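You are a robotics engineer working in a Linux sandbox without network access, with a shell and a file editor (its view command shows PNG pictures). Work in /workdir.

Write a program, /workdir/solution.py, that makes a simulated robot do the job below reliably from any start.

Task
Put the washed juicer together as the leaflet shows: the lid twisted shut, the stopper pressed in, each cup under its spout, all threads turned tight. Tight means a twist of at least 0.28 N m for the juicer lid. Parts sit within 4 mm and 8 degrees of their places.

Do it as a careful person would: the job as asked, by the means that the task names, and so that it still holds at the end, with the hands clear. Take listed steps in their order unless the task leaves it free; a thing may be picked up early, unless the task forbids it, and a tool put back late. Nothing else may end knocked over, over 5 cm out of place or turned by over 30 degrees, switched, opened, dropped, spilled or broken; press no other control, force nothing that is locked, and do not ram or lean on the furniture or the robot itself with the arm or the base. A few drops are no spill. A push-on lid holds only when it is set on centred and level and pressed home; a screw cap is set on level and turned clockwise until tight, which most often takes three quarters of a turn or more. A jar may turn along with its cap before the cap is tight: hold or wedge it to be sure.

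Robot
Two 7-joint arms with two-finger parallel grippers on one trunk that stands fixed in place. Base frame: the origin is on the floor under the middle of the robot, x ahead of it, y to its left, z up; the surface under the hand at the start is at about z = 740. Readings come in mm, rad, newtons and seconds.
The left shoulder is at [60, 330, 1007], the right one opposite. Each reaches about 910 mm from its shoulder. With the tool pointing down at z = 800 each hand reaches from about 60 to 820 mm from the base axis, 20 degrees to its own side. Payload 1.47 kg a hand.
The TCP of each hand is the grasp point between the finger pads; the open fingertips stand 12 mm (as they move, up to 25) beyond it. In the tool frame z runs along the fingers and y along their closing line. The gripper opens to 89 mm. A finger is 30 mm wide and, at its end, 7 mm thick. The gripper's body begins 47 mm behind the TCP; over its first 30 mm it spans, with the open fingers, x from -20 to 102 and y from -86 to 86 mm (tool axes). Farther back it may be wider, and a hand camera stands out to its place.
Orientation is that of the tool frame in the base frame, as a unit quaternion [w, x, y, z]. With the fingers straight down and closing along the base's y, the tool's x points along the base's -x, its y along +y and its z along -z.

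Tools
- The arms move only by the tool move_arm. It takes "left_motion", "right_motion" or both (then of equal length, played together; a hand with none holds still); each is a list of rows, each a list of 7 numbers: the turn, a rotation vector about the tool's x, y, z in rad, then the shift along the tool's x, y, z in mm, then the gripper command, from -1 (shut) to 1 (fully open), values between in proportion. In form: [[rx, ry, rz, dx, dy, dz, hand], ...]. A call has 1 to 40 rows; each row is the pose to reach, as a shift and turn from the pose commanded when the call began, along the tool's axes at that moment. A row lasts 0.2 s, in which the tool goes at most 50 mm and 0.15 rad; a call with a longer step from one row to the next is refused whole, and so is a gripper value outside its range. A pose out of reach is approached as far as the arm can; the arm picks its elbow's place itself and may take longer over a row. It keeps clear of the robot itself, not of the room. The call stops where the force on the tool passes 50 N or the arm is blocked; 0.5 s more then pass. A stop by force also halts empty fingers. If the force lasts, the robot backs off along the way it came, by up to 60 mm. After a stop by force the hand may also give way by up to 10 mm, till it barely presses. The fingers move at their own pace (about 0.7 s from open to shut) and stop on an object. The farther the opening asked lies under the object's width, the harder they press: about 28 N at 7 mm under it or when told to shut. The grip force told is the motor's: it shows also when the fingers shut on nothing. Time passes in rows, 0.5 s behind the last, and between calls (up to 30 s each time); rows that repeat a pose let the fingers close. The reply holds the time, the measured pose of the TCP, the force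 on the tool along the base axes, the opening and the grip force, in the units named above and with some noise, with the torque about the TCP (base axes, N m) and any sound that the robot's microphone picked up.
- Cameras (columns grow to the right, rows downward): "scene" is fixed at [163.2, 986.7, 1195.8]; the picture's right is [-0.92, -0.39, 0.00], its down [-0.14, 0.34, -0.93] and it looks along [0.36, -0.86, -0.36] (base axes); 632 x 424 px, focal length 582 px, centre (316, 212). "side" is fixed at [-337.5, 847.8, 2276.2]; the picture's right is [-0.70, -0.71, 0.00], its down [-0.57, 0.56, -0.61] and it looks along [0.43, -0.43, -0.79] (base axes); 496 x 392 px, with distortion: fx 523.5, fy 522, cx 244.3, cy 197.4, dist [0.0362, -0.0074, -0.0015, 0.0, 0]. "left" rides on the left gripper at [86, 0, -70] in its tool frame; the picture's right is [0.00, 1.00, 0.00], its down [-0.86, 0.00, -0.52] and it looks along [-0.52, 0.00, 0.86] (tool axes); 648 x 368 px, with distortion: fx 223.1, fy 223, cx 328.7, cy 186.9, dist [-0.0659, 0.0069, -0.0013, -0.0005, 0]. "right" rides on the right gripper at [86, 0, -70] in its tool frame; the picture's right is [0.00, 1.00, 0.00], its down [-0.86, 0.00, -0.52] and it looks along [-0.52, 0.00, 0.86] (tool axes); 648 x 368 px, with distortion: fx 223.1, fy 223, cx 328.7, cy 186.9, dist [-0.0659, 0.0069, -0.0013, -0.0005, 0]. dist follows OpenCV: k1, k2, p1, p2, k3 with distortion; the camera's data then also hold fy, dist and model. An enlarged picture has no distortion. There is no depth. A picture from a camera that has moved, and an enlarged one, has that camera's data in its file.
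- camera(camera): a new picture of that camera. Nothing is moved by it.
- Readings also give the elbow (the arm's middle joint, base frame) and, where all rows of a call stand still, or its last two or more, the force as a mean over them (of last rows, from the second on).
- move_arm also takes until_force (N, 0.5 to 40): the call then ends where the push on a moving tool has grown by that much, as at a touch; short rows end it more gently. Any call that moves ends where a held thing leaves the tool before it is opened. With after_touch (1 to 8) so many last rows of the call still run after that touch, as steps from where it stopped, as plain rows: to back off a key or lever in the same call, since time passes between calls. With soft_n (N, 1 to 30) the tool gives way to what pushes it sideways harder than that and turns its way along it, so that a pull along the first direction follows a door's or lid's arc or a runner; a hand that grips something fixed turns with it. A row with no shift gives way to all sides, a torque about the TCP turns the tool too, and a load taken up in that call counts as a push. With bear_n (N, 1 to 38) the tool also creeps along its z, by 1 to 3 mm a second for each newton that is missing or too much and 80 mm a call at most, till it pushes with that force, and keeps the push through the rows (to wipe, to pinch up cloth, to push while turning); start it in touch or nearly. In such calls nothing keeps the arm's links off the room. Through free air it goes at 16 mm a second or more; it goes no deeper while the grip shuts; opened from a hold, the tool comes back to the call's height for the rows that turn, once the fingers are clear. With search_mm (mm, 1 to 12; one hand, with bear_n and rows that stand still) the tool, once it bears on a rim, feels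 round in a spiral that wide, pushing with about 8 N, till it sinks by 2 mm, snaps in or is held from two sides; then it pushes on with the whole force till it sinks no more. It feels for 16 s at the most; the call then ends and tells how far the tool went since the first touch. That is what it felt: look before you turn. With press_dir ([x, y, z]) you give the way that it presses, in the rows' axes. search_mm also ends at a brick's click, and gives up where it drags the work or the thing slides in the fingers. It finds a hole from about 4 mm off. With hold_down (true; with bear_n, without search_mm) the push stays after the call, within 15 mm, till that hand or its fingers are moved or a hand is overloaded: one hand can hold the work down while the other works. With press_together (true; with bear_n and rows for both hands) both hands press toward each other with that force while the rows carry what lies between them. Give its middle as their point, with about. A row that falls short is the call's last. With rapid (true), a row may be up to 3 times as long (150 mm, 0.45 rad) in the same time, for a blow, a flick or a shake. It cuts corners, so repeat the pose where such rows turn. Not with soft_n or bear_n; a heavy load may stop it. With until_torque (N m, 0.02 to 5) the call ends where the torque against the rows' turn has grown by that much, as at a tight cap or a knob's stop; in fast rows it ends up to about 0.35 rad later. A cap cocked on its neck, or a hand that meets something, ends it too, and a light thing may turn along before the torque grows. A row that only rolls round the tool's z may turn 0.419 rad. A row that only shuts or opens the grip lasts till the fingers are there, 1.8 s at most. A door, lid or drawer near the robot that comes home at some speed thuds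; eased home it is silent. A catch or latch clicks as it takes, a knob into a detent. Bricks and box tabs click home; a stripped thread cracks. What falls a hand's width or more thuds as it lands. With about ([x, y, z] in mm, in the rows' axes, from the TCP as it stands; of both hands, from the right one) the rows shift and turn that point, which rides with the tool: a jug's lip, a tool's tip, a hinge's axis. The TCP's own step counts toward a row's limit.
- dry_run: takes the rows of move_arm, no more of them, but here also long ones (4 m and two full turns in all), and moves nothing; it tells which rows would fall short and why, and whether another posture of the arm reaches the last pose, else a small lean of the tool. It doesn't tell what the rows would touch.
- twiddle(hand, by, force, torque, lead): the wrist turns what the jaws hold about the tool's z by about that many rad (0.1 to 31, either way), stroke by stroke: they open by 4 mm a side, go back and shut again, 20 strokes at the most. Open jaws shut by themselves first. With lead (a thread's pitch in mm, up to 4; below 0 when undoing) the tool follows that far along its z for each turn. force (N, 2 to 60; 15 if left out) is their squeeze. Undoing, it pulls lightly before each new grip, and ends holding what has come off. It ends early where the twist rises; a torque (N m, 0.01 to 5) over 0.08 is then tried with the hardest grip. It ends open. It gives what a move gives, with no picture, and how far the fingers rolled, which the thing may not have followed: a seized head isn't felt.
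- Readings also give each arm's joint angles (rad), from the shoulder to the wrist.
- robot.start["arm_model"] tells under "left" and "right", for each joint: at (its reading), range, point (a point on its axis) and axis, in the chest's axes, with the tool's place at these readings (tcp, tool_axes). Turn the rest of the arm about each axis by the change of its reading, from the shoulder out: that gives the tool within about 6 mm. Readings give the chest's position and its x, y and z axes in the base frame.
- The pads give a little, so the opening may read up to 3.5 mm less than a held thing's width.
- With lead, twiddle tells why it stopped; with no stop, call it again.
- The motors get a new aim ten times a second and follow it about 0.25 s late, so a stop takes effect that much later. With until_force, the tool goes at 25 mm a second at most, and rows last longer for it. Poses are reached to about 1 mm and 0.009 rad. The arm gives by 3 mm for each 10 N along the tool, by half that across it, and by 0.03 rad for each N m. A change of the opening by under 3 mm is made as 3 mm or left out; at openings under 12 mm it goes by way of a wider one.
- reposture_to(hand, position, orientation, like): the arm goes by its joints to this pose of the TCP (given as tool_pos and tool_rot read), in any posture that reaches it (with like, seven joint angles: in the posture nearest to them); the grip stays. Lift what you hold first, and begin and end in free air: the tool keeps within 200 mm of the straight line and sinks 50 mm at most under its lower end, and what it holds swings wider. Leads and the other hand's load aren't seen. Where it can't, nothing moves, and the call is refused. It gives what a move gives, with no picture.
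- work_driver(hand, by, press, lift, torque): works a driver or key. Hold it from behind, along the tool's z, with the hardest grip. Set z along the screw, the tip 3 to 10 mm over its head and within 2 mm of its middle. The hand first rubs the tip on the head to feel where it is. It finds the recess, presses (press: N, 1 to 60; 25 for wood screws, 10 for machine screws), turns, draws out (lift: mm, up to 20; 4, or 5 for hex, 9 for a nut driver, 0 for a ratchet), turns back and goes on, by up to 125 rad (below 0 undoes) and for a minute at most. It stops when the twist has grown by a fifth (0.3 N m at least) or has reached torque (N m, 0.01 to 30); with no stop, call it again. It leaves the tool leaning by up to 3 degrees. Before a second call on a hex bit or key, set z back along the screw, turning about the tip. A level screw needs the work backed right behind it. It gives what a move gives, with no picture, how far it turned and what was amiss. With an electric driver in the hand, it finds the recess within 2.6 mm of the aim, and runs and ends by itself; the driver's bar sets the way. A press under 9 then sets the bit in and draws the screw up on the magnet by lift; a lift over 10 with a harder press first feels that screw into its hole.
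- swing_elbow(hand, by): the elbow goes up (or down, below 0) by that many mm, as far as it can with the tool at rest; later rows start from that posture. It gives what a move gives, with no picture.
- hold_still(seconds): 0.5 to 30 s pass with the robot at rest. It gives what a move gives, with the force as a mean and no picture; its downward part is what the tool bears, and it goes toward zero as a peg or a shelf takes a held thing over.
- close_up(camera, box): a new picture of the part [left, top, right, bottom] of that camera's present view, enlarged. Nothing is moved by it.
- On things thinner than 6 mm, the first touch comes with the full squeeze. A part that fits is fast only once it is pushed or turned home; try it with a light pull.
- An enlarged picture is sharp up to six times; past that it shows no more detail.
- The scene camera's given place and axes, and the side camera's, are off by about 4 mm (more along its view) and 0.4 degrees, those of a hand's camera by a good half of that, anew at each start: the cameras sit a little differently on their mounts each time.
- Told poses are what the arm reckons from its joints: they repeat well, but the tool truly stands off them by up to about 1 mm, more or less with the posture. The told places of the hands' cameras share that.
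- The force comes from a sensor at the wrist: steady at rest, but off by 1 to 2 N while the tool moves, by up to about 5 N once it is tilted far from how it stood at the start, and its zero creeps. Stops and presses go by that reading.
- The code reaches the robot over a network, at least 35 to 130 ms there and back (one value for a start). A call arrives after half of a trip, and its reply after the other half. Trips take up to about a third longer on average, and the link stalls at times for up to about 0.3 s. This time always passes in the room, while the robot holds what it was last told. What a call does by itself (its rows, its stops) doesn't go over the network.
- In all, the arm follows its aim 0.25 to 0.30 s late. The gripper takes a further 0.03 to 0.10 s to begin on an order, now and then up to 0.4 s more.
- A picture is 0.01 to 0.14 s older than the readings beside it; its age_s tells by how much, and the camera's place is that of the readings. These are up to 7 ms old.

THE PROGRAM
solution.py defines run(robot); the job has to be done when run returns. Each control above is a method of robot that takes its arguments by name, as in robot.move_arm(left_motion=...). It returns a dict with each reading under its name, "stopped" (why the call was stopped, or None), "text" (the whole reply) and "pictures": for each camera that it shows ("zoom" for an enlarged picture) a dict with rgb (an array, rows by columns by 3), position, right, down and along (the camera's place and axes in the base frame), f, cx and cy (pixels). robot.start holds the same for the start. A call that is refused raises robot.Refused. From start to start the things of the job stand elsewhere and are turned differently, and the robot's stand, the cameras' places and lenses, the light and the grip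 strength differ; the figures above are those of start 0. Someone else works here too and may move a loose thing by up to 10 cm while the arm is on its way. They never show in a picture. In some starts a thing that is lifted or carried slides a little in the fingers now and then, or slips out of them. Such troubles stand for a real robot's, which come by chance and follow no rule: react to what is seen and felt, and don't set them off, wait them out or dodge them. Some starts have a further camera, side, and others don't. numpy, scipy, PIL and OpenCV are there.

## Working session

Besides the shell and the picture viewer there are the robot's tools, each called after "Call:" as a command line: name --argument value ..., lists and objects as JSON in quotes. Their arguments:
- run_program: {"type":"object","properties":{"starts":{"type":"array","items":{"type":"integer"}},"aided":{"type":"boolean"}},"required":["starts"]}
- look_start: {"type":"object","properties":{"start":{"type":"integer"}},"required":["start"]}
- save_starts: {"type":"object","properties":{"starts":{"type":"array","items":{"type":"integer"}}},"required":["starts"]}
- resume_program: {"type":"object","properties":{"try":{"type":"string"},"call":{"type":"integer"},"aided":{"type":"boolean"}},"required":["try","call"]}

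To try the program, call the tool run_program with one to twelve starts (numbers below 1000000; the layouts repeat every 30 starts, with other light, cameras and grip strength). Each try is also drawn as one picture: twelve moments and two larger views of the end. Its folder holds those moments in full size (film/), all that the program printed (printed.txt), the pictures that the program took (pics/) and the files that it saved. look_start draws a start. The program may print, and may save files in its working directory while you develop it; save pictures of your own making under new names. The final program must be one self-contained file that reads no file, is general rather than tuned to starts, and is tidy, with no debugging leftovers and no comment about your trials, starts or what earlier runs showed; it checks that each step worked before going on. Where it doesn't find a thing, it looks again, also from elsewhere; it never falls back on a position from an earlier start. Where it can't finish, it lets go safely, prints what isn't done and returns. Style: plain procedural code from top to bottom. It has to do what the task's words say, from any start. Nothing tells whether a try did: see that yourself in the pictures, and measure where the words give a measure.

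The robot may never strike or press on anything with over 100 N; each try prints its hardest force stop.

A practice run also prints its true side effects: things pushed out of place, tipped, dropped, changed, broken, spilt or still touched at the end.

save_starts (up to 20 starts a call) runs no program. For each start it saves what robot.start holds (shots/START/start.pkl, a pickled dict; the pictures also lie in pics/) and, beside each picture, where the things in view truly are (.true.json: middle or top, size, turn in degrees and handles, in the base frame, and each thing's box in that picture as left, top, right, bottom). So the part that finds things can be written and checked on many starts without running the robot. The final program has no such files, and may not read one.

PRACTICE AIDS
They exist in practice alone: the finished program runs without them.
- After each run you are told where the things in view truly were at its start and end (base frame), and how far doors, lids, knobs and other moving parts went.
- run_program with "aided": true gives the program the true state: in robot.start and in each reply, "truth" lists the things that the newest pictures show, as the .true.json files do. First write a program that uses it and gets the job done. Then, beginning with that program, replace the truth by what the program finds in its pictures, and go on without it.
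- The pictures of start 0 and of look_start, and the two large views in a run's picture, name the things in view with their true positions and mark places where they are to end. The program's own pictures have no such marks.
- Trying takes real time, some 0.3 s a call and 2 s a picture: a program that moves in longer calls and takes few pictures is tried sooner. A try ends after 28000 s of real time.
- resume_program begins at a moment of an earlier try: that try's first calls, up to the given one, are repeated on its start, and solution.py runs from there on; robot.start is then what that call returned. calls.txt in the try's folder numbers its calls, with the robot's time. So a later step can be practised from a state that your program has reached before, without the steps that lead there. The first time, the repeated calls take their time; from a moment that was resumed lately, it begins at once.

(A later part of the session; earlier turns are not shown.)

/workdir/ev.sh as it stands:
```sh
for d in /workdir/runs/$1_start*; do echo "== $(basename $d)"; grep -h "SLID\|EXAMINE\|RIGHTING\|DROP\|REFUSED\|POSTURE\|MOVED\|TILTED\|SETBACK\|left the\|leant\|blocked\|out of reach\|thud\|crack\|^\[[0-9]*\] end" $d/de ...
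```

Call:
run_program --starts '[8,11,13,17,22,23,24,25,26,27,28,29]' --aided true

```text
start 8: the program ran to its end; ended at 870 s after 651 calls; force stops 0; side effects: none; picture: runs/032_start8/film.png
truly, at the start (base frame, mm): juicer motor middle [539.0, 115.0, 825.0], turned -85.0 degrees; black pulp cup middle [392.0, 336.0, 794.0], turned -91.0 degrees; white juice cup middle [386.0, -300.0, 794.0], turned -90.0 degrees; juicing bowl middle [606.0, 423.0, 777.0], turned -91.0 degrees; orange shaft seal middle [506.0, -105.0, 748.0], turned -90.0 degrees; white wiper cage middle [608.0, -132.0, 776.0], turned -90.0 degrees; juicer strainer middle [611.0, -280.0, 782.0], turned -90.0 degrees; brown auger middle [490.0, 356.0, 784.0], turned -91.0 degrees; black hopper middle [405.0, -130.0, 765.0], turned -90.0 degrees; red pusher middle [490.0, -300.0, 790.0], turned -90.0 degrees; orange pulp gate middle [463.0, -227.0, 762.0], turned -90.0 degrees; juicer lid middle [425.0, 490.0, 798.0], turned -91.0 degrees; orange juice stopper middle [496.0, -170.0, 757.0], turned -90.0 degrees; green tray middle [508.0, -205.0, 748.0], turned -90.0 degrees
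truly, at the end (base frame, mm): juicer motor middle [539.0, 115.0, 825.0], turned -85.0 degrees; black pulp cup middle [530.0, 218.0, 800.0], turned -146.0 degrees; white juice cup middle [550.0, 11.0, 800.0], turned -25.0 degrees; juicing bowl middle [539.0, 115.0, 898.0], turned -86.0 degrees; orange shaft seal middle [538.0, 114.0, 881.0], turned -54.0 degrees; white wiper cage middle [539.0, 114.0, 909.0], turned -87.0 degrees; juicer strainer middle [539.0, 113.0, 915.0], turned -87.0 degrees; brown auger middle [539.0, 115.0, 927.0], turned -87.0 degrees; black hopper middle [538.0, 115.0, 1034.0], turned -99.0 degrees; red pusher middle [538.0, 116.0, 1024.0], turned -85.0 degrees; orange pulp gate middle [532.0, 213.0, 907.0], turned -87.0 degrees; juicer lid middle [539.0, 115.0, 975.0], turned 45.0 degrees; orange juice stopper middle [545.0, 17.0, 905.0], turned -69.0 degrees; tea towel middle [100.0, -575.0, 999.0], its own corners [[316.0, -569.0, 847.0], [-103.0, -563.0, 833.0], [-112.0, -582.0, 852.0], [295.0, -591.0, 835.0]], 6% lying open
The juicer is put together.

start 11: the program ran to its end; ended at 1119 s after 809 calls; force stops 0; side effects: none; picture: runs/032_start11/film.png
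truly, at the start (base frame, mm): juicer motor middle [644.0, 101.0, 825.0], turned -92.0 degrees; black pulp cup middle [488.0, 333.0, 794.0], turned -90.0 degrees; white juice cup middle [486.0, -300.0, 794.0], turned -90.0 degrees; juicing bowl middle [700.0, 425.0, 777.0], turned -90.0 degrees; orange shaft seal middle [606.0, -105.0, 748.0], turned -90.0 degrees; white wiper cage middle [708.0, -132.0, 776.0], turned -90.0 degrees; juicer strainer middle [711.0, -280.0, 782.0], turned -90.0 degrees; brown auger middle [586.0, 355.0, 784.0], turned -90.0 degrees; black hopper middle [505.0, -130.0, 765.0], turned -90.0 degrees; red pusher middle [590.0, -300.0, 790.0], turned -90.0 degrees; orange pulp gate middle [563.0, -227.0, 762.0], turned -90.0 degrees; juicer lid middle [518.0, 488.0, 798.0], turned -90.0 degrees; orange juice stopper middle [596.0, -170.0, 757.0], turned -90.0 degrees; blue tray middle [608.0, 425.0, 746.0], turned -90.0 degrees; green tray middle [608.0, -205.0, 748.0], turned -90.0 degrees; tea towel middle [200.0, -575.0, 999.0], its own corners [[415.0, -569.0, 847.0], [-3.0, -563.0, 833.0], [-12.0, -582.0, 852.0], [395.0, -591.0, 835.0]], 6% lying open
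truly, at the end (base frame, mm): juicer motor middle [645.0, 101.0, 825.0], turned -92.0 degrees; black pulp cup middle [650.0, 205.0, 800.0], turned -153.0 degrees; white juice cup middle [639.0, -3.0, 800.0], turned -33.0 degrees; juicing bowl middle [644.0, 101.0, 898.0], turned -92.0 degrees; orange shaft seal middle [645.0, 101.0, 881.0], turned -124.0 degrees; white wiper cage middle [644.0, 100.0, 909.0], turned -92.0 degrees; juicer strainer middle [645.0, 98.0, 915.0], turned -92.0 degrees; brown auger middle [644.0, 101.0, 927.0], turned -93.0 degrees; black hopper middle [644.0, 101.0, 1034.0], turned -52.0 degrees; red pusher middle [644.0, 102.0, 1024.0], turned -2.0 degrees; orange pulp gate middle [648.0, 200.0, 907.0], turned -92.0 degrees; juicer lid middle [644.0, 101.0, 975.0], turned 69.0 degrees; orange juice stopper middle [640.0, 3.0, 905.0], turned -76.0 degrees; tea towel middle [200.0, -575.0, 999.0], its own corners [[415.0, -569.0, 847.0], [-3.0, -563.0, 833.0], [-12.0, -582.0, 852.0], [395.0, -591.0, 835.0]], 6% lying open
seal: the seal is not where it was
auger: the auger slipped out of the fingers
The juicer is put together.

start 13: the program ran to its end; ended at 942 s after 698 calls; force stops 0; side effects: none; picture: runs/032_start13/film.png
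truly, at the start (base frame, mm): juicer motor middle [606.0, -3.0, 825.0], turned -89.0 degrees; black pulp cup middle [447.0, 215.0, 794.0], turned -90.0 degrees; white juice cup middle [436.0, -400.0, 794.0], turned -90.0 degrees; juicing bowl middle [660.0, 306.0, 777.0], turned -90.0 degrees; orange shaft seal middle [556.0, -205.0, 748.0], turned -90.0 degrees; white wiper cage middle [658.0, -232.0, 776.0], turned -90.0 degrees; juicer strainer middle [661.0, -380.0, 782.0], turned -90.0 degrees; brown auger middle [546.0, 236.0, 784.0], turned -90.0 degrees; black hopper middle [455.0, -230.0, 765.0], turned -90.0 degrees; red pusher middle [540.0, -400.0, 790.0], turned -90.0 degrees; orange pulp gate middle [513.0, -327.0, 762.0], turned -90.0 degrees; juicer lid middle [478.0, 370.0, 798.0], turned -90.0 degrees; orange juice stopper middle [546.0, -270.0, 757.0], turned -90.0 degrees; green tray middle [558.0, -305.0, 748.0], turned -90.0 degrees
truly, at the end (base frame, mm): juicer motor middle [606.0, -3.0, 825.0], turned -89.0 degrees; black pulp cup middle [605.0, 101.0, 800.0], turned -135.0 degrees; white juice cup middle [607.0, -108.0, 800.0], turned -14.0 degrees; juicing bowl middle [606.0, -3.0, 898.0], turned -91.0 degrees; orange shaft seal middle [606.0, -3.0, 881.0], turned -64.0 degrees; white wiper cage middle [605.0, -3.0, 909.0], turned -91.0 degrees; juicer strainer middle [604.0, -2.0, 915.0], turned -33.0 degrees; brown auger middle [605.0, -2.0, 927.0], turned -87.0 degrees; black hopper middle [606.0, -4.0, 1034.0], turned -58.0 degrees; red pusher middle [606.0, -3.0, 1024.0], turned 30.0 degrees; orange pulp gate middle [608.0, 96.0, 907.0], turned -91.0 degrees; juicer lid middle [606.0, -3.0, 975.0], turned 70.0 degrees;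 orange juice stopper middle [603.0, -101.0, 905.0], turned -76.0 degrees; tea towel middle [150.0, -675.0, 999.0], its own corners [[366.0, -669.0, 847.0], [-53.0, -663.0, 833.0], [-62.0, -682.0, 852.0], [345.0, -691.0, 835.0]], 6% lying open
auger: the auger slipped out of the fingers
The juicer is put together.

start 17: the program ran to its end; ended at 962 s after 673 calls; force stops 0; side effects: none; picture: runs/032_start17/film.png
truly, at the start (base frame, mm): juicer motor middle [657.0, 61.0, 825.0], turned -74.0 degrees; black pulp cup middle [488.0, 283.0, 794.0], turned -90.0 degrees; white juice cup middle [486.0, -350.0, 794.0], turned -90.0 degrees; juicing bowl middle [700.0, 375.0, 777.0], turned -90.0 degrees; orange shaft seal middle [606.0, -155.0, 748.0], turned -90.0 degrees; white wiper cage middle [708.0, -182.0, 776.0], turned -90.0 degrees; juicer strainer middle [711.0, -330.0, 782.0], turned -90.0 degrees; brown auger middle [586.0, 305.0, 784.0], turned -90.0 degrees; black hopper middle [505.0, -180.0, 765.0], turned -90.0 degrees; red pusher middle [590.0, -350.0, 790.0], turned -90.0 degrees; orange pulp gate middle [563.0, -277.0, 762.0], turned -90.0 degrees; juicer lid middle [518.0, 438.0, 798.0], turned -90.0 degrees; orange juice stopper middle [596.0, -220.0, 757.0], turned -90.0 degrees; green tray middle [608.0, -255.0, 748.0], turned -90.0 degrees; blue tray middle [608.0, 375.0, 746.0], turned -90.0 degrees
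truly, at the end (base frame, mm): juicer motor middle [657.0, 61.0, 825.0], turned -74.0 degrees; black pulp cup middle [629.0, 162.0, 800.0], turned -135.0 degrees; white juice cup middle [685.0, -40.0, 800.0], turned -15.0 degrees; juicing bowl middle [658.0, 61.0, 898.0], turned -74.0 degrees; orange shaft seal middle [658.0, 61.0, 881.0], turned -45.0 degrees; white wiper cage middle [658.0, 60.0, 909.0], turned -74.0 degrees; juicer strainer middle [658.0, 59.0, 915.0], turned -92.0 degrees; brown auger middle [658.0, 61.0, 927.0], turned -74.0 degrees; black hopper middle [658.0, 61.0, 1034.0], turned -121.0 degrees; red pusher middle [657.0, 61.0, 1024.0], turned 13.0 degrees; orange pulp gate middle [630.0, 156.0, 907.0], turned -74.0 degrees; juicer lid middle [658.0, 61.0, 975.0], turned 56.0 degrees; orange juice stopper middle [685.0, -33.0, 905.0], turned -73.0 degrees; tea towel middle [200.0, -625.0, 999.0], its own corners [[416.0, -619.0, 847.0], [-3.0, -613.0, 833.0], [-12.0, -632.0, 852.0], [395.0, -641.0, 835.0]], 6% lying open
The juicer is put together.

start 22: the program ran to its end; ended at 902 s after 671 calls; force stops 0; side effects: none; picture: runs/032_start22/film.png
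truly, at the start (base frame, mm): juicer motor middle [492.0, 162.0, 825.0], turned -86.0 degrees; black pulp cup middle [338.0, 383.0, 794.0], turned -90.0 degrees; white juice cup middle [336.0, -250.0, 794.0], turned -90.0 degrees; juicing bowl middle [550.0, 475.0, 777.0], turned -90.0 degrees; orange shaft seal middle [456.0, -55.0, 748.0], turned -90.0 degrees; white wiper cage middle [558.0, -82.0, 776.0], turned -90.0 degrees; juicer strainer middle [561.0, -230.0, 782.0], turned -90.0 degrees; brown auger middle [436.0, 405.0, 784.0], turned -90.0 degrees; black hopper middle [355.0, -80.0, 765.0], turned -90.0 degrees; red pusher middle [440.0, -250.0, 790.0], turned -90.0 degrees; orange pulp gate middle [413.0, -177.0, 762.0], turned -90.0 degrees; juicer lid middle [368.0, 538.0, 798.0], turned -90.0 degrees; orange juice stopper middle [446.0, -120.0, 757.0], turned -90.0 degrees; green tray middle [458.0, -155.0, 748.0], turned -90.0 degrees
truly, at the end (base frame, mm): juicer motor middle [492.0, 162.0, 825.0], turned -86.0 degrees; black pulp cup middle [486.0, 266.0, 800.0], turned 109.0 degrees; white juice cup middle [499.0, 57.0, 800.0], turned 50.0 degrees; juicing bowl middle [492.0, 161.0, 898.0], turned -88.0 degrees; orange shaft seal middle [492.0, 161.0, 881.0], turned -49.0 degrees; white wiper cage middle [491.0, 161.0, 909.0], turned -85.0 degrees; juicer strainer middle [490.0, 162.0, 915.0], turned -31.0 degrees; brown auger middle [492.0, 162.0, 927.0], turned -78.0 degrees; black hopper middle [492.0, 161.0, 1034.0], turned -71.0 degrees; red pusher middle [492.0, 161.0, 1024.0], turned -86.0 degrees; orange pulp gate middle [488.0, 260.0, 907.0], turned -88.0 degrees; juicer lid middle [492.0, 161.0, 975.0], turned 41.0 degrees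; orange juice stopper middle [496.0, 63.0, 905.0], turned -87.0 degrees; tea towel middle [50.0, -525.0, 999.0], its own corners [[266.0, -519.0, 847.0], [-153.0, -513.0, 833.0], [-162.0, -532.0, 852.0], [245.0, -541.0, 835.0]], 6% lying open; blue tray middle [458.0, 475.0, 746.0], turned -90.0 degrees
The juicer is put together.

start 23: the program ran to its end; ended at 840 s after 646 calls; force stops 0; side effects: none; picture: runs/032_start23/film.png
truly, at the start (base frame, mm): juicer motor middle [592.0, 52.0, 825.0], turned -89.0 degrees; black pulp cup middle [441.0, 283.0, 794.0], turned -91.0 degrees; white juice cup middle [436.0, -350.0, 794.0], turned -90.0 degrees; juicing bowl middle [655.0, 370.0, 777.0], turned -91.0 degrees; orange shaft seal middle [556.0, -155.0, 748.0], turned -90.0 degrees; white wiper cage middle [658.0, -182.0, 776.0], turned -90.0 degrees; juicer strainer middle [661.0, -330.0, 782.0], turned -90.0 degrees; brown auger middle [540.0, 302.0, 784.0], turned -91.0 degrees; black hopper middle [455.0, -180.0, 765.0], turned -90.0 degrees; red pusher middle [540.0, -350.0, 790.0], turned -90.0 degrees; orange pulp gate middle [513.0, -277.0, 762.0], turned -90.0 degrees; juicer lid middle [475.0, 437.0, 798.0], turned -91.0 degrees; orange juice stopper middle [546.0, -220.0, 757.0], turned -90.0 degrees; green tray middle [558.0, -255.0, 748.0], turned -90.0 degrees
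truly, at the end (base frame, mm): juicer motor middle [593.0, 52.0, 825.0], turned -89.0 degrees; black pulp cup middle [590.0, 155.0, 800.0], turned -151.0 degrees; white juice cup middle [594.0, -53.0, 800.0], turned -28.0 degrees; juicing bowl middle [593.0, 52.0, 898.0], turned -90.0 degrees; orange shaft seal middle [593.0, 51.0, 881.0], turned -62.0 degrees; white wiper cage middle [592.0, 52.0, 909.0], turned -90.0 degrees; juicer strainer middle [591.0, 53.0, 915.0], turned -15.0 degrees; brown auger middle [593.0, 51.0, 927.0], turned -89.0 degrees; black hopper middle [593.0, 52.0, 1034.0], turned -59.0 degrees; red pusher middle [594.0, 52.0, 1024.0], turned -104.0 degrees; orange pulp gate middle [593.0, 150.0, 907.0], turned -90.0 degrees; juicer lid middle [593.0, 52.0, 975.0], turned 54.0 degrees; orange juice stopper middle [593.0, -46.0, 905.0], turned -72.0 degrees; tea towel middle [150.0, -625.0, 999.0], its own corners [[366.0, -619.0, 847.0], [-53.0, -613.0, 833.0], [-62.0, -632.0, 852.0], [345.0, -641.0, 835.0]], 6% lying open
The juicer is put together.

start 24: the program ran to its end; ended at 1002 s after 717 calls; force stops 0; side effects: none; picture: runs/032_start24/film.png
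truly, at the start (base frame, mm): juicer motor middle [550.0, -33.0, 825.0], turned -92.0 degrees; black pulp cup middle [388.0, 183.0, 794.0], turned -90.0 degrees; white juice cup middle [386.0, -450.0, 794.0], turned -90.0 degrees; juicing bowl middle [600.0, 275.0, 777.0], turned -90.0 degrees; orange shaft seal middle [506.0, -255.0, 748.0], turned -90.0 degrees; white wiper cage middle [608.0, -282.0, 776.0], turned -90.0 degrees; juicer strainer middle [611.0, -430.0, 782.0], turned -90.0 degrees; brown auger middle [486.0, 205.0, 784.0], turned -90.0 degrees; black hopper middle [405.0, -280.0, 765.0], turned -90.0 degrees; red pusher middle [490.0, -450.0, 790.0], turned -90.0 degrees; orange pulp gate middle [463.0, -377.0, 762.0], turned -90.0 degrees; juicer lid middle [418.0, 338.0, 798.0], turned -90.0 degrees; orange juice stopper middle [496.0, -320.0, 757.0], turned -90.0 degrees; blue tray middle [508.0, 275.0, 746.0], turned -90.0 degrees; green tray middle [508.0, -355.0, 748.0], turned -90.0 degrees
truly, at the end (base frame, mm): juicer motor middle [550.0, -33.0, 825.0], turned -92.0 degrees; black pulp cup middle [554.0, 71.0, 800.0], turned -139.0 degrees; white juice cup middle [548.0, -137.0, 800.0], turned -17.0 degrees; juicing bowl middle [551.0, -34.0, 898.0], turned -91.0 degrees; orange shaft seal middle [550.0, -34.0, 881.0], turned -62.0 degrees; white wiper cage middle [551.0, -35.0, 909.0], turned -91.0 degrees; juicer strainer middle [552.0, -35.0, 915.0], turned -46.0 degrees; brown auger middle [550.0, -34.0, 927.0], turned -91.0 degrees; black hopper middle [550.0, -33.0, 1034.0], turned -55.0 degrees; red pusher middle [549.0, -34.0, 1024.0], turned -58.0 degrees; orange pulp gate middle [553.0, 65.0, 907.0], turned -92.0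 degrees; juicer lid middle [551.0, -34.0, 975.0], turned 70.0 degrees; orange juice stopper middle [549.0, -132.0, 905.0], turned -60.0 degrees; tea towel middle [100.0, -725.0, 999.0], its own corners [[316.0, -719.0, 847.0], [-103.0, -713.0, 833.0], [-112.0, -732.0, 852.0], [295.0, -741.0, 835.0]], 6% lying open
black cup: the black cup is not where it was
The juicer is put together.

start 25: the program ran to its end; ended at 1026 s after 725 calls; force stops 0; side effects: none; picture: runs/032_start25/film.png
truly, at the start (base frame, mm): juicer motor middle [590.0, 12.0, 825.0], turned -84.0 degrees; black pulp cup middle [438.0, 233.0, 794.0], turned -90.0 degrees; white juice cup middle [436.0, -400.0, 794.0], turned -90.0 degrees; juicing bowl middle [650.0, 325.0, 777.0], turned -90.0 degrees; orange shaft seal middle [556.0, -205.0, 748.0], turned -90.0 degrees; white wiper cage middle [658.0, -232.0, 776.0], turned -90.0 degrees; juicer strainer middle [661.0, -380.0, 782.0], turned -90.0 degrees; brown auger middle [536.0, 255.0, 784.0], turned -90.0 degrees; black hopper middle [455.0, -230.0, 765.0], turned -90.0 degrees; red pusher middle [540.0, -400.0, 790.0], turned -90.0 degrees; orange pulp gate middle [513.0, -327.0, 762.0], turned -90.0 degrees; juicer lid middle [468.0, 388.0, 798.0], turned -90.0 degrees; orange juice stopper middle [546.0, -270.0, 757.0], turned -90.0 degrees; green tray middle [558.0, -305.0, 748.0], turned -90.0 degrees
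truly, at the end (base frame, mm): juicer motor middle [588.0, 17.0, 825.0], turned -84.0 degrees; black pulp cup middle [577.0, 122.0, 800.0], turned -129.0 degrees; white juice cup middle [600.0, -87.0, 800.0], turned -9.0 degrees; juicing bowl middle [589.0, 17.0, 898.0], turned -85.0 degrees; orange shaft seal middle [589.0, 16.0, 881.0], turned -59.0 degrees; white wiper cage middle [588.0, 17.0, 909.0], turned -83.0 degrees; juicer strainer middle [589.0, 18.0, 915.0], turned -42.0 degrees; brown auger middle [589.0, 17.0, 927.0], turned -84.0 degrees; black hopper middle [589.0, 16.0, 1034.0], turned -56.0 degrees; red pusher middle [589.0, 15.0, 1024.0], turned 31.0 degrees; orange pulp gate middle [580.0, 115.0, 907.0], turned -85.0 degrees; juicer lid middle [589.0, 17.0, 975.0], turned 57.0 degrees; orange juice stopper middle [597.0, -81.0, 905.0], turned -69.0 degrees; tea towel middle [150.0, -675.0, 999.0], its own corners [[366.0, -669.0, 847.0], [-53.0, -663.0, 833.0], [-62.0, -682.0, 852.0], [345.0, -691.0, 835.0]], 6% lying open
The juicer is put together.

start 26: the program ran to its end; ended at 975 s after 672 calls; force stops 0; side effects: none; picture: runs/032_start26/film.png
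truly, at the start (base frame, mm): juicer motor middle [542.0, 104.0, 825.0], turned -81.0 degrees; black pulp cup middle [384.0, 329.0, 794.0], turned -91.0 degrees; white juice cup middle [386.0, -300.0, 794.0], turned -90.0 degrees; juicing bowl middle [597.0, 418.0, 777.0], turned -91.0 degrees; orange shaft seal middle [506.0, -105.0, 748.0], turned -90.0 degrees; white wiper cage middle [608.0, -132.0, 776.0], turned -90.0 degrees; juicer strainer middle [611.0, -280.0, 782.0], turned -90.0 degrees; brown auger middle [483.0, 350.0, 784.0], turned -91.0 degrees; black hopper middle [405.0, -130.0, 765.0], turned -90.0 degrees; red pusher middle [490.0, -300.0, 790.0], turned -90.0 degrees; orange pulp gate middle [463.0, -227.0, 762.0], turned -90.0 degrees; juicer lid middle [416.0, 483.0, 798.0], turned -91.0 degrees; orange juice stopper middle [496.0, -170.0, 757.0], turned -90.0 degrees; green tray middle [508.0, -205.0, 748.0], turned -90.0 degrees
truly, at the end (base frame, mm): juicer motor middle [542.0, 104.0, 825.0], turned -81.0 degrees; black pulp cup middle [527.0, 207.0, 800.0], turned -142.0 degrees; white juice cup middle [558.0, 2.0, 800.0], turned -22.0 degrees; juicing bowl middle [542.0, 103.0, 898.0], turned -83.0 degrees; orange shaft seal middle [542.0, 103.0, 881.0], turned -53.0 degrees; white wiper cage middle [542.0, 102.0, 909.0], turned -83.0 degrees; juicer strainer middle [543.0, 100.0, 915.0], turned -82.0 degrees; brown auger middle [543.0, 104.0, 927.0], turned -82.0 degrees; black hopper middle [542.0, 104.0, 1034.0], turned -97.0 degrees; red pusher middle [542.0, 105.0, 1024.0], turned -96.0 degrees; orange pulp gate middle [530.0, 201.0, 907.0], turned -83.0 degrees; juicer lid middle [542.0, 103.0, 975.0], turned 47.0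 degrees; orange juice stopper middle [554.0, 6.0, 905.0], turned -66.0 degrees; tea towel middle [100.0, -575.0, 999.0], its own corners [[315.0, -569.0, 847.0], [-103.0, -563.0, 833.0], [-112.0, -582.0, 852.0], [295.0, -591.0, 835.0]], 6% lying open
The juicer is put together.

start 27: the program ran to its end; ended at 1145 s after 779 calls; force stops 0; side effects: none; picture: runs/032_start27/film.png
truly, at the start (base frame, mm): juicer motor middle [656.0, 5.0, 825.0], turned -93.0 degrees; black pulp cup middle [488.0, 233.0, 794.0], turned -90.0 degrees; white juice cup middle [486.0, -400.0, 794.0], turned -90.0 degrees; juicing bowl middle [700.0, 325.0, 777.0], turned -90.0 degrees; orange shaft seal middle [606.0, -205.0, 748.0], turned -90.0 degrees; white wiper cage middle [708.0, -232.0, 776.0], turned -90.0 degrees; juicer strainer middle [711.0, -380.0, 782.0], turned -90.0 degrees; brown auger middle [586.0, 255.0, 784.0], turned -90.0 degrees; black hopper middle [505.0, -230.0, 765.0], turned -90.0 degrees; red pusher middle [590.0, -400.0, 790.0], turned -90.0 degrees; orange pulp gate middle [563.0, -327.0, 762.0], turned -90.0 degrees; juicer lid middle [518.0, 388.0, 798.0], turned -90.0 degrees; orange juice stopper middle [596.0, -270.0, 757.0], turned -90.0 degrees; green tray middle [608.0, -305.0, 748.0], turned -90.0 degrees; tea towel middle [200.0, -675.0, 999.0], its own corners [[416.0, -669.0, 847.0], [-3.0, -663.0, 833.0], [-12.0, -682.0, 852.0], [395.0, -691.0, 835.0]], 6% lying open
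truly, at the end (base frame, mm): juicer motor middle [656.0, 5.0, 825.0], turned -93.0 degrees; black pulp cup middle [661.0, 110.0, 800.0], turned -137.0 degrees; white juice cup middle [651.0, -99.0, 800.0], turned -18.0 degrees; juicing bowl middle [657.0, 4.0, 898.0], turned -93.0 degrees; orange shaft seal middle [656.0, 4.0, 881.0], turned -81.0 degrees; white wiper cage middle [656.0, 3.0, 909.0], turned -92.0 degrees; juicer strainer middle [656.0, 2.0, 915.0], turned -76.0 degrees; brown auger middle [656.0, 4.0, 927.0], turned -93.0 degrees; black hopper middle [656.0, 5.0, 1034.0], turned -40.0 degrees; red pusher middle [657.0, 5.0, 1024.0], turned 12.0 degrees; orange pulp gate middle [662.0, 103.0, 907.0], turned -93.0 degrees; juicer lid middle [657.0, 4.0, 975.0], turned 97.0 degrees; orange juice stopper middle [652.0, -94.0, 906.0], turned -62.0 degrees; tea towel middle [200.0, -675.0, 999.0], its own corners [[416.0, -669.0, 847.0], [-3.0, -663.0, 833.0], [-12.0, -682.0, 852.0], [395.0, -691.0, 835.0]], 6% lying open
auger: it would not go in
The juicer is put together.

start 28: the program ran to its end; ended at 874 s after 661 calls; force stops 0; side effects: none; picture: runs/032_start28/film.png
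truly, at the start (base frame, mm): juicer motor middle [641.0, 169.0, 825.0], turned -84.0 degrees; black pulp cup middle [488.0, 383.0, 794.0], turned -90.0 degrees; white juice cup middle [486.0, -250.0, 794.0], turned -90.0 degrees; juicing bowl middle [700.0, 475.0, 777.0], turned -90.0 degrees; orange shaft seal middle [606.0, -55.0, 748.0], turned -90.0 degrees; white wiper cage middle [708.0, -82.0, 776.0], turned -90.0 degrees; juicer strainer middle [711.0, -230.0, 782.0], turned -90.0 degrees; brown auger middle [586.0, 405.0, 784.0], turned -90.0 degrees; black hopper middle [505.0, -80.0, 765.0], turned -90.0 degrees; red pusher middle [590.0, -250.0, 790.0], turned -90.0 degrees; orange pulp gate middle [563.0, -177.0, 762.0], turned -90.0 degrees; juicer lid middle [518.0, 538.0, 798.0], turned -90.0 degrees; orange juice stopper middle [596.0, -120.0, 757.0], turned -90.0 degrees; green tray middle [608.0, -155.0, 748.0], turned -90.0 degrees
truly, at the end (base frame, mm): juicer motor middle [641.0, 169.0, 825.0], turned -84.0 degrees; black pulp cup middle [631.0, 273.0, 800.0], turned -145.0 degrees; white juice cup middle [652.0, 65.0, 800.0], turned 5.0 degrees; juicing bowl middle [642.0, 168.0, 898.0], turned -86.0 degrees; orange shaft seal middle [642.0, 168.0, 881.0], turned -76.0 degrees; white wiper cage middle [641.0, 169.0, 909.0], turned -86.0 degrees; juicer strainer middle [640.0, 170.0, 915.0], turned -12.0 degrees; brown auger middle [641.0, 169.0, 927.0], turned -91.0 degrees; black hopper middle [641.0, 168.0, 1034.0], turned -130.0 degrees; red pusher middle [641.0, 169.0, 1024.0], turned -69.0 degrees; orange pulp gate middle [635.0, 267.0, 907.0], turned -87.0 degrees; juicer lid middle [642.0, 168.0, 975.0], turned 59.0 degrees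; orange juice stopper middle [649.0, 70.0, 905.0], turned -40.0 degrees; tea towel middle [200.0, -525.0, 999.0], its own corners [[416.0, -519.0, 847.0], [-3.0, -513.0, 833.0], [-12.0, -532.0, 852.0], [395.0, -541.0, 835.0]], 6% lying open
The juicer is put together.

start 29: the program ran to its end; ended at 913 s after 683 calls; force stops 0; side effects: none; picture: runs/032_start29/film.png
truly, at the start (base frame, mm): juicer motor middle [542.0, 56.0, 825.0], turned -88.0 degrees; black pulp cup middle [378.0, 270.0, 794.0], turned -88.0 degrees; white juice cup middle [386.0, -350.0, 794.0], turned -90.0 degrees; juicing bowl middle [587.0, 370.0, 777.0], turned -88.0 degrees; orange shaft seal middle [506.0, -155.0, 748.0], turned -90.0 degrees; white wiper cage middle [608.0, -182.0, 776.0], turned -90.0 degrees; juicer strainer middle [611.0, -330.0, 782.0], turned -90.0 degrees; brown auger middle [475.0, 295.0, 784.0], turned -88.0 degrees; black hopper middle [405.0, -180.0, 765.0], turned -90.0 degrees; red pusher middle [490.0, -350.0, 790.0], turned -90.0 degrees; orange pulp gate middle [463.0, -277.0, 762.0], turned -90.0 degrees; juicer lid middle [402.0, 426.0, 798.0], turned -88.0 degrees; orange juice stopper middle [496.0, -220.0, 757.0], turned -90.0 degrees; green tray middle [508.0, -255.0, 748.0], turned -90.0 degrees; blue tray middle [495.0, 366.0, 746.0], turned -88.0 degrees
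truly, at the end (base frame, mm): juicer motor middle [542.0, 56.0, 825.0], turned -88.0 degrees; black pulp cup middle [540.0, 161.0, 800.0], turned -131.0 degrees; white juice cup middle [546.0, -47.0, 800.0], turned -28.0 degrees; juicing bowl middle [543.0, 56.0, 898.0], turned -87.0 degrees; orange shaft seal middle [543.0, 56.0, 881.0], turned -62.0 degrees; white wiper cage middle [544.0, 55.0, 909.0], turned -88.0 degrees; juicer strainer middle [545.0, 55.0, 915.0], turned -58.0 degrees; brown auger middle [543.0, 56.0, 927.0], turned -88.0 degrees; black hopper middle [543.0, 56.0, 1034.0], turned -59.0 degrees; red pusher middle [544.0, 56.0, 1024.0], turned -134.0 degrees; orange pulp gate middle [538.0, 155.0, 907.0], turned -87.0 degrees; juicer lid middle [543.0, 56.0, 975.0], turned 59.0 degrees; orange juice stopper middle [548.0, -42.0, 905.0], turned -72.0 degrees; tea towel middle [100.0, -625.0, 999.0], its own corners [[316.0, -619.0, 847.0], [-103.0, -613.0, 833.0], [-112.0, -632.0, 852.0], [295.0, -641.0, 835.0]], 6% lying open
The juicer is put together.
```

```bash
cd /workdir && sh ev.sh 032 170 | grep -v "POSTURE\|SLID stopper\|\] end" | head -90; grep -H "heard: .*\(pop\|snap\)" runs/032_*/dev.txt | cut -c1-150
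```

```text
== 032_start11
[202] MOVED seal [-16.  -3.   0.] to [ 590. -108.  744.] tilt 0 last seen at call 201 during seal follow<travel<take
[203] SETBACK seal the seal is not where it was
[204] MOVED seal [-13.  -2.   0.] to [ 576. -110.  744.] tilt 0 last seen at call 203 during seal follow<travel<rest
[241] #77 EXAMINE seal at [ 574.7 -108.   748.3] mark 0.77 tilt 0 ('true tilt', 0, 'err', array([ 0.3, -1. ,  0.5]))
[531] follow<move<take left {} foot 777.1 F [-0.7  0.4 -0.4] Tz -0.01 op 12.0 stopped in row 2 (left hand): the held thing left the tool
[531] SETBACK auger the auger slipped out of the fingers
[564] #156 EXAMINE auger at [583.6 356.9 784.6] mark 0.56 tilt 0 ('true tilt', 0, 'err', array([-0.5,  0.1,  0.4]))
[715] SLID hopper tool frame [-0.  -0.   5.5 -1. ] base [ 3.7 -1.2 -3.8] z 1072.0 reposture<follow_by_joints<travel
[729] MOVED gate [-4.  1.  2.] to [648. 200. 891.] tilt 1 last seen at call 728 during hopper bear<insert<fit_part
== 032_start13
[459] follow<move<take left {} foot 777.2 F [-0.2  0.5  0.1] Tz -0.02 op 11.3 stopped in row 2 (left hand): the held thing left the tool
[459] SETBACK auger the auger slipped out of the fingers
[491] #152 EXAMINE auger at [543.9 234.5 784.6] mark 0.55 tilt 0 ('true tilt', 0, 'err', array([-0.6, -0.3,  0.2]))
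[638] SLID hopper tool frame [ 0.3 -1.   3.5 -1. ] base [ 1.5 -1.1 -3.1] z 1060.0 check_load<insert<fit_part
== 032_start17
[122] SLID white cup tool frame [ 0.1  0.7  3.3 -2. ] base [ 0.7 -0.1 -3.3] z 890.0 reposture<follow_by_joints<travel
[414] SLID strainer tool frame [1.8 0.1 2.7 4. ] base [ 2.2 -0.1 -2.4] z 1008.0 reposture<follow_by_joints<travel
[427] move<insert<fit_part right {} foot 944.4 F [-0.1  0.4 -0.2] Tz -0.01 op 5.3 right hand out of reach, approached as far as the arm can: row 1 (row 1: the arm is stre
[637] SLID pusher tool frame [-2.2  0.1  2.3  0. ] base [-0.7  0.3 -3.1] z 1140.0 reposture<follow_by_joints<travel
== 032_start22
[383] SLID cage tool frame [-0.1 -0.9 -4.4  0. ] base [-0.5  0.8  4.4] z 999.0 follow<travel<insert
[463] SLID auger tool frame [-0.8  0.6  2.9  0. ] base [-0.9 -0.5 -2.9] z 1015.0 reposture<follow_by_joints<travel
[502] SLID lid tool frame [-0.2 -0.3  5.3  0. ] base [-0.2  0.3 -5.3] z 1046.0 reposture<follow_by_joints<travel
== 032_start23
== 032_start24
[94] MOVED black cup [ 6. 45.  0.] to [394. 228. 744.] tilt 0 last seen at call 93 during black cup reposture<follow_by_joints<travel
[95] SETBACK black cup the black cup is not where it was
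[126] #6 EXAMINE black cup at [393.  228.1 796.6] mark 0.57 tilt 0 ('true tilt', 0, 'err', array([ 0.1, -0.7,  0.7]))
[215] SLID bowl tool frame [0.2 0.7 3.4 0. ] base [-0.1 -0.7 -3.4] z 976.0 follow<travel<insert
[271] SLID seal tool frame [ 0.6 -0.2 -3.2  1. ] base [0.4 0.4 3.2] z 913.0 feel_way<insert<fit_part
[368] SLID gate tool frame [-1.7 -0.1  3.  -1. ] base [ 0.1 -0.3 -3.4] z 971.0 reposture<follow_by_joints<travel
[658] MOVED gate [-4.  0.  1.] to [553.  65. 890.] tilt 0 last seen at call 657 during hopper bear<insert<fit_part
[658] MOVED stopper [ 4. -1.  0.] to [ 549. -132.  892.] tilt 0 last seen at call 657 during hopper bear<insert<fit_part
[691] SLID pusher tool frame [ 0.2 -0.3  5.3  1. ] base [ 0.9  0.7 -5.2] z 1138.0 reposture<follow_by_joints<travel
[693] SLID pusher tool frame [-0.4  0.7  6.7  1. ] base [ 1.1  0.  -6.7] z 1141.0 reposture<follow_by_joints<travel
== 032_start25
[190] SLID bowl tool frame [ 2.1 -1.   2.   4. ] base [ 2.2  0.5 -2.1] z 902.0 bear<insert<fit_part
[192] MOVED motor [-2.  5.  0.] to [588.  17. 740.] tilt 0 last seen at call 191 during bowl follow<move<fit_part
[192] MOVED black cup [-2.  5.  0.] to [577. 122. 750.] tilt 0 last seen at call 191 during bowl follow<move<fit_part
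[192] MOVED white cup [-2.  5.  0.] to [600. -87. 750.] tilt 0 last seen at call 191 during bowl follow<move<fit_part
[358] SLID gate tool frame [-2.3 -0.4  2.4  1. ] base [ 0.4  0.8 -3.2] z 942.0 set_grip<hold_bowl<fit_part
[425] MOVED gate [-6.  0.  0.] to [574. 115. 889.] tilt 2 last seen at call 424 during cage bear<insert<fit_part
[425] MOVED stopper [1. 1. 4.] to [598. -80. 896.] tilt 2 last seen at call 424 during cage bear<insert<fit_part
[461] SLID strainer tool frame [-0.1 -0.2  7.3  0. ] base [-0.2  0.1 -7.3] z 1000.0 follow<travel<insert
[544] SLID lid tool frame [0.7 0.  3.2 1. ] base [ 0.7 -0.3 -3.2] z 1040.0 follow<travel<insert
[695] SLID pusher tool frame [-0.4 -0.7  8.7 -1. ] base [ 0.2  1.8 -8.5] z 1131.0 follow<travel<insert
== 032_start26
[531] MOVED gate [4. 1. 0.] to [530. 201. 889.] tilt 0 last seen at call 530 during lid bear<screw_down<fit_part
== 032_start27
[519] SLID auger tool frame [-2.8  0.6 -1.   1. ] base [-3.  -0.5  0.2] z 951.0 bear<insert<fit_part
[548] SETBACK auger it would not go in
[673] feel_way<let_go<fit_part left {'until_force': 10} tcp 1049.5 F [-0.5 -0.4 -0.5] Tz 0.01 op 55.9 left hand out of reach, approached as far as the arm can: row 10 (ro
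[715] MOVED stopper [5. 0. 0.] to [652. -94. 893.] tilt 1 last seen at call 714 during hopper bear<insert<fit_part
== 032_start28
== 032_start29
== 032_start8
[154] SLID bowl tool frame [-0.8 -0.1  9.3  0. ] base [-0.8  0.3 -9.3] z 985.0 reposture<follow_by_joints<travel
[484] SLID lid tool frame [0.8 0.7 6.1 0. ] base [ 0.5 -1.  -6.1] z 1041.0 reposture<follow_by_joints<travel
runs/032_start11/dev.txt:[350] bear<press_home<fit_part right {'bear_n': 32} tcp 942.8 F [-8.7 -5.3 31.3] Tz 0.00 op 0.0 heard: snap
runs/032_start13/dev.txt:[294] bear<press_home<fit_part right {'bear_n': 26} tcp 941.6 F [-8.5 -3.9 26.4] Tz 0.03 op 0.0 heard: snap
runs/032_start17/dev.txt:[277] bear<insert<fit_part right {'bear_n': 10, 'search_mm': 4} foot 890.7 F [0.9 1.2 0.5] Tz 0.00 op 21.6 the right tool wen
runs/032_start22/dev.txt:[293] bear<press_home<fit_part right {'bear_n': 26} tcp 941.7 F [-7.9 -8.4 26.3] Tz 0.05 op 0.0 heard: snap
runs/032_start23/dev.txt:[276] bear<press_home<fit_part right {'bear_n': 26} tcp 941.8 F [-7.7 -5.7 25.8] Tz 0.02 op 0.0 heard: snap
runs/032_start24/dev.txt:[335] bear<press_home<fit_part right {'bear_n': 26} tcp 942.0 F [-8.7 -3.5 25.1] Tz 0.03 op 0.0 heard: snap
runs/032_start25/dev.txt:[321] bear<press_home<fit_part right {'bear_n': 26} tcp 942.3 F [-8.5 -5.  25.7] Tz 0.02 op 0.0 heard: snap
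runs/032_start26/dev.txt:[271] bear<press_home<fit_part right {'bear_n': 26} tcp 941.6 F [-7.5 -6.5 26.2] Tz 0.02 op 0.0 heard: snap
runs/032_start28/dev.txt:[283] bear<press_home<fit_part right {'bear_n': 26} tcp 943.4 F [-5.4 -4.1 25.5] Tz 0.02 op 0.0 heard: snap
runs/032_start29/dev.txt:[274] bear<press_home<fit_part right {'bear_n': 26} tcp 941.0 F [-7.6 -5.7 25.4] Tz 0.04 op 0.0 heard: snap
runs/032_start8/dev.txt:[272] bear<press_home<fit_part right {'bear_n': 26} tcp 942.6 F [-8.7 -6.1 26.4] Tz 0.03 op 0.0 heard: snap
```

```bash
cd /workdir && p(){ awk -v a="===== $2" '/=====/{p=index($0,a)} p' runs/$1/dev.txt | grep -v "load_on\|find_stack\|check_load.*mark\|plan " | sed "s/; the commanded pose.*//; s/<fit_part//" | cut -c1-${3:-200}; }; p 032_start27 stopper 260; echo; p 032_start27 auger 240; echo;  p 032_start11 stopper;  echo; p 032_start11 auger | head -12;  p 032_start13 auger | head -8
```

```text
[247] ===== stopper t=325 wall 462
[251] #85 sight stopper mark 0.83 chg [-3.1  1.7  0.2  0.   0.   0. ] err [ 0.1  0.3 -0.2] yaw 0.0 lean 0.0
[254] #86 take stopper mark 0.83 chg [ 0.1 -0.1  0.   0.   0.   0. ] err [ 0.1  0.2 -0.1] yaw 0.0 lean 0.0
[258] feel_way<take right {'until_force': 6} tcp 781.7 F [-0.4  0.   0.4] Tz 0.01 op 34.0 
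[271] feel_way<touch<hold_bowl left {'until_force': 3} tcp 955.0 F [-0.3  0.   0.4] Tz 0.00 op 0.0 stopped in row 12 (left hand): touch
[272] bear<hold_bowl left {'bear_n': 16, 'hold_down': True} tcp 955.4 F [-2.1  1.5 15.1] Tz -0.03 op 0.0 
[284] feel_way<insert right {'until_force': 3} foot 893.1 F [0.8 0.1 0.2] Tz 0.01 op 21.8 stopped in row 11 (right hand): touch
[287] feel_way<let_go right {'until_force': 10} tcp 959.0 F [-0.2  0.3  0.5] Tz 0.00 op 31.4 
[292] feel_way<touch<press_home right {'until_force': 3} tcp 944.2 F [-0.3  0.2  0.7] Tz 0.01 op 0.0 stopped in row 13 (right hand): touch
[293] bear<press_home right {'bear_n': 26} tcp 943.5 F [-4.8 -1.8 26.3] Tz 0.01 op 0.0 
[298] feel_way<touch<press_home right {'until_force': 3} tcp 944.4 F [-0.1  0.1  0.7] Tz 0.01 op 0.0 stopped in row 12 (right hand): touch
[299] bear<press_home right {'bear_n': 32} tcp 943.7 F [-7.3 -2.9 32.2] Tz 0.00 op 0.0 
[304] feel_way<touch<press_home right {'until_force': 3} tcp 944.1 F [-0.3  0.1  0.4] Tz 0.01 op 0.0 stopped in row 11 (right hand): touch
[305] bear<press_home right {'bear_n': 36} tcp 943.4 F [-9.1 -3.3 35.8] Tz 0.00 op 0.0 
[314] #99 check_seat stopper mark 0.77 chg [ 0.1 -0.7  1.   0.3 -0.1  0. ] err [ 0.5 -0.4 -0.3] yaw 0.8 lean 0.3

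[459] ===== auger t=607 wall 868
[467] #150 sight auger mark 0.68 chg [ 0.2 -1.8 -0.4  0.   0.  -1. ] err [-0.3  0.5 -0.8] yaw -2.0 lean 0.0
[470] #151 take auger mark 0.64 chg [-0.   0.1  0.1  0.   0.  -0.3] err [-0.3  0.6 -0.7] yaw -2.3 lean 0.0
[474] feel_way<take left {'until_force': 6} tcp 838.5 F [-0.4 -0.2  0.2] Tz 0.01 op 35.1 
[486] feel_way<insert left {'until_force': 6} foot 921.0 F [-0.5 -0.4 -1.4] Tz 0.01 op 19.6 
[492] feel_way<insert left {'until_force': 3} foot 899.4 F [-0.4 -0.5 -0.3] Tz 0.01 op 19.6 stopped in row 13 (left hand): touch
[493] bear<insert left {'bear_n': 8, 'search_mm': 4} foot 898.7 F [ 0.2 -1.1  6.9] Tz 0.04 op 19.6 the left tool went since the first touch: [-0.7, 0.2, -0.5]
[494] bear<insert left {'bear_n': 4, 'until_torque': 0.1} foot 898.7 F [-1.2 -0.2  3.1] Tz 0.01 op 19.6 
[495] bear<insert left {'bear_n': 4, 'until_torque': 0.1} foot 898.5 F [ 0.7 -1.7  3.6] Tz 0.03 op 19.6 
[496] bear<insert left {'bear_n': 4, 'until_torque': 0.1} foot 898.5 F [-0.1 -0.9  3.1] Tz 0.03 op 19.6 
[511] feel_way<insert left {'until_force': 6} foot 921.3 F [-0.2 -0.6 -1.2] Tz 0.02 op 19.6 
[517] feel_way<insert left {'until_force': 3} foot 898.9 F [-0.3 -0.8  0.3] Tz 0.03 op 19.6 stopped in row 14 (left hand): touch
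[518] bear<insert left {'bear_n': 8, 'search_mm': 4} foot 898.9 F [-2.7 -1.3  6.5] Tz 0.07 op 19.6 the left tool went since the first touch: [0.9, 0.5, -0.1]
[519] SLID auger tool frame [-2.8  0.6 -1.   1. ] base [-3.  -0.5  0.2] z 951.0 bear<insert
[519] bear<insert left {'bear_n': 4, 'until_torque': 0.1} foot 899.0 F [-1.3  0.   3.2] Tz 0.02 op 19.6 
[520] bear<insert left {'bear_n': 4, 'until_torque': 0.1} foot 899.0 F [-0.5 -1.1  3.5] Tz 0.04 op 19.6 
[521] bear<insert left {'bear_n': 4, 'until_torque': 0.1} foot 899.0 F [-0.7 -0.8  2.7] Tz 0.03 op 19.6 
[534] feel_way<insert left {'until_force': 6} foot 920.6 F [-0.5 -0.7 -1.3] Tz 0.03 op 19.6 
[540] feel_way<insert left {'until_force': 3} foot 899.3 F [-0.3 -0.8  0.2] Tz 0.04 op 19.6 stopped in row 14 (left hand): touch
[541] bear<insert left {'bear_n': 8, 'search_mm': 4} foot 899.3 F [ 0.  -1.2  6.6] Tz 0.06 op 19.6 the left tool went since the first touch: [-0.3, 0.2, -0.1]
[542] bear<insert left {'bear_n': 4, 'until_torque': 0.1} foot 899.0 F [-0.6 -0.7  2. ] Tz 0.03 op 19.6 
[543] bear<insert left {'bear_n': 4, 'until_torque': 0.1} foot 899.0 F [ 0.  -0.8  2.9] Tz 0.03 op 19.6 
[544] bear<insert left {'bear_n': 4, 'until_torque': 0.1} foot 899.0 F [-0.6 -0.8  2.5] Tz 0.02 op 19.6 
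[548] SETBACK auger it would not go in
[553] feel_way<put_back<clear_hands left {'until_force': 3} foot 735.5 F [ 0.  -0.8 -1.2] Tz 0.03 op 19.6 
[555] feel_way<let_go<put_back left {'until_force': 10} tcp 859.1 F [-0.4 -0.6 -0.1] Tz 0.02 op 31.8 
[561] ===== auger t=827 wall 1185
[565] #182 sight auger mark 0.66 chg [ 9.1 -5.3 -0.3  0.   0.   1.4] err [-0.4  0.9 -1. ] yaw -2.0 lean 0.0
[568] #183 take auger mark 0.61 chg [ 0.   0.1  0.2  0.   0.  -0.1] err [-0.4  0.9 -0.8] yaw -2.0 lean 0.0
[571] feel_way<take left {'until_force': 6} tcp 837.7 F [-0.4 -0.9 -0.1] Tz 0.03 op 33.7 
[583] feel_way<insert left {'until_force': 6} foot 921.9 F [-0.1 -0.8 -0.8] Tz 0.02 op 19.6 
[589] feel_way<insert left {'until_force': 3} foot 886.0 F [ 0.6 -0.2  0.2] Tz 0.04 op 19.6 stopped in row 23 (left hand): touch
[592] feel_way<let_go left {'until_force': 10} tcp 1008.0 F [-0.4 -0.7 -0.3] Tz 0.02 op 31.8 
[595] #196 check_seat auger mark 0.57 chg [-0.2  0.3 -0.9  0.6  0.5  0. ] err [ 0.3 -0.1 -1.2] yaw -2.4 lean 0.8

[290] ===== stopper t=391 wall 575
[299] #89 sight stopper mark 0.82 chg [ 0.8 -2.7  0.1  0.   0.   0. ] err [-0.2 -1.   0. ] yaw 0.0 lean 0.0
[302] #90 take stopper mark 0.80 chg [ 0.1 -0.  -0.1  0.   0.   0. ] err [-0.1 -1.  -0.1] yaw 0.0 lean 0.0
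[306] feel_way<take right {'until_force': 6} tcp 781.3 F [ 0.2 -0.1  0. ] Tz -0.01 op 34.4 
[319] feel_way<touch<hold_bowl left {'until_force': 3} tcp 955.4 F [-0.6  0.3  0.4] Tz -0.01 op 0.0 stopped in row 10 (left hand): touch
[320] bear<hold_bowl left {'bear_n': 16, 'hold_down': True} tcp 955.2 F [-5.3  1.6 15.5] Tz -0.05 op 0.0 
[334] feel_way<insert right {'until_force': 3} foot 897.2 F [ 0.5 -0.5 -1.3] Tz -0.02 op 22.4 stopped in row 9 (right hand): touch
[335] bear<insert right {'bear_n': 10, 'search_mm': 4} foot 892.0 F [ 1.  -0.3  0. ] Tz -0.02 op 22.0 the right tool went since the first touch: [-0.7, -0.1, -6.0] / stopped in row 2 (right hand): it 
[338] feel_way<let_go right {'until_force': 10} tcp 957.7 F [-0.2  0.1 -0.4] Tz -0.02 op 31.5 
[343] feel_way<touch<press_home right {'until_force': 3} tcp 944.4 F [ 0.4 -0.1 -0.3] Tz -0.02 op 0.0 stopped in row 12 (right hand): touch
[344] bear<press_home right {'bear_n': 26} tcp 943.6 F [-4.9 -3.6 25.9] Tz 0.00 op 0.0 
[349] feel_way<touch<press_home right {'until_force': 3} tcp 944.1 F [-0.1  0.2  0.1] Tz -0.02 op 0.0 stopped in row 11 (right hand): touch
[350] bear<press_home right {'bear_n': 32} tcp 942.8 F [-8.7 -5.3 31.3] Tz 0.00 op 0.0 heard: snap
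[359] #103 check_seat stopper mark 0.81 chg [ 0.6 -0.4  0.   0.4  0.2 -0. ] err [ 0.2 -1.4 -0.1] yaw -1.0 lean 0.4

[512] ===== auger t=689 wall 1014
[520] #154 sight auger mark 0.67 chg [-0.5  2.5 -0.2  0.   0.  -1. ] err [ 0.   0.4 -0.3] yaw -1.7 lean 0.0
[525] #155 take auger mark 0.56 chg [ 0.  -0.1  0.2  0.   0.  -0.2] err [ 0.1  0.3 -0.1] yaw -1.9 lean 0.0
[529] feel_way<take left {'until_force': 6} tcp 836.0 F [-0.6  0.2 -0.3] Tz -0.01 op 33.6 
[531] follow<move<take left {} foot 777.1 F [-0.7  0.4 -0.4] Tz -0.01 op 12.0 stopped in row 2 (left hand): the held thing left the tool
[531] SETBACK auger the auger slipped out of the fingers
[564] #156 EXAMINE auger at [583.6 356.9 784.6] mark 0.56 tilt 0 ('true tilt', 0, 'err', array([-0.5,  0.1,  0.4]))
[564] ===== auger t=767 wall 1104
[568] #157 sight auger mark 0.67 chg [-0.  -0.1 -0.2  0.   0.  -1.1] err [-0.5  0.  -0.2] yaw -1.6 lean 0.0
[572] #158 take auger mark 0.62 chg [ 0.1  0.1 -0.2  0.   0.  -0.7] err [-0.5  0.1 -0.4] yaw -2.3 lean 0.0
[576] feel_way<take left {'until_force': 6} tcp 836.3 F [-0.8  0.6 -0.2] Tz -0.01 op 33.6 
[588] feel_way<insert left {'until_force': 6} foot 923.3 F [-0.5  0.5 -1.3] Tz -0.01 op 19.9 
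[441] ===== auger t=570 wall 813
[449] #150 sight auger mark 0.66 chg [ 6.7 -3.7 -0.4  0.   0.  -1.4] err [-0.8  0.5 -0.5] yaw -1.8 lean 0.0
[453] #151 take auger mark 0.65 chg [ 0.1  0.  -0.   0.   0.  -0.5] err [-0.7  0.5 -0.5] yaw -2.3 lean 0.0
[457] feel_way<take left {'until_force': 6} tcp 837.2 F [0.  0.4 0.2] Tz -0.01 op 35.1 
[459] follow<move<take left {} foot 777.2 F [-0.2  0.5  0.1] Tz -0.02 op 11.3 stopped in row 2 (left hand): the held thing left the tool
[459] SETBACK auger the auger slipped out of the fingers
[491] #152 EXAMINE auger at [543.9 234.5 784.6] mark 0.55 tilt 0 ('true tilt', 0, 'err', array([-0.6, -0.3,  0.2]))
[491] ===== auger t=652 wall 912
```

```bash
cd /workdir && sed -n 286,310p runs/032_start27/calls.txt | tr '\n' ';'
cat > solution.py <<'E'
import numpy as np
from scipy.spatial.transform import Rotation as R
np.set_printoptions(precision=2,suppress=True)
def run(robot):
    r=robot.start
    def show(tag,r):
        t=[t for t in r.get('truth',[]) if 'stopper' in t['name'] or 'bowl' in t['name']]
        print(tag,r['right_tool_pos'],r['right_force'],r['right_ft_torque'],'L',r['left_force'],[l[:60] for l in r['text'].split('\n') if 'heard' in l or 'stopped' in l],[(x['centre'],x['tilt']) for x in t])
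    show('start',r)
    print([t for t in r.get('truth',[]) if 'stopper' in t['name']])
    w,x,y,z=r['right_tool_rot']; A=R.from_quat([x,y,z,w]).as_matrix(); print(A)
    down=-A[2]
    for f in (3,8,14,20,26,32):
        r=robot.move_arm(right_motion=[[0,0,0,0,0,0,-1]]*8,bear_n=f,press_dir=down.tolist()); show('press %d'%f,r)
    robot.close_up(camera='right',box=[250,130,410,290]); robot.close_up(camera='left',box=[150,0,500,250])
    for k in range(4):
        F=np.array(r['right_force'])*(1,1,0)
        r=robot.move_arm(right_motion=[[0,0,0,*(A.T@F*0.3),-1]]*3); show('give',r)
E
```

```text
286 375.1 s move_arm;287 377.0 s move_arm;288 378.2 s move_arm;289 379.0 s move_arm;290 379.8 s move_arm;291 380.6 s move_arm;292 383.8 s move_arm;293 386.0 s move_arm;294 387.2 s move_arm;295 388.2 s move_arm;296 389.1 s move_arm;297 389.9 s move_arm;298 392.9 s move_arm;299 395.2 s move_arm;300 396.4 s move_arm;301 397.4 s move_arm;302 398.2 s move_arm;303 399.1 s move_arm;304 401.9 s move_arm;305 404.1 s move_arm;306 405.4 s move_arm;307 406.6 s move_arm;308 408.3 s reposture_to;309 409.8 s reposture_to;310 411.0 s reposture_to;
```

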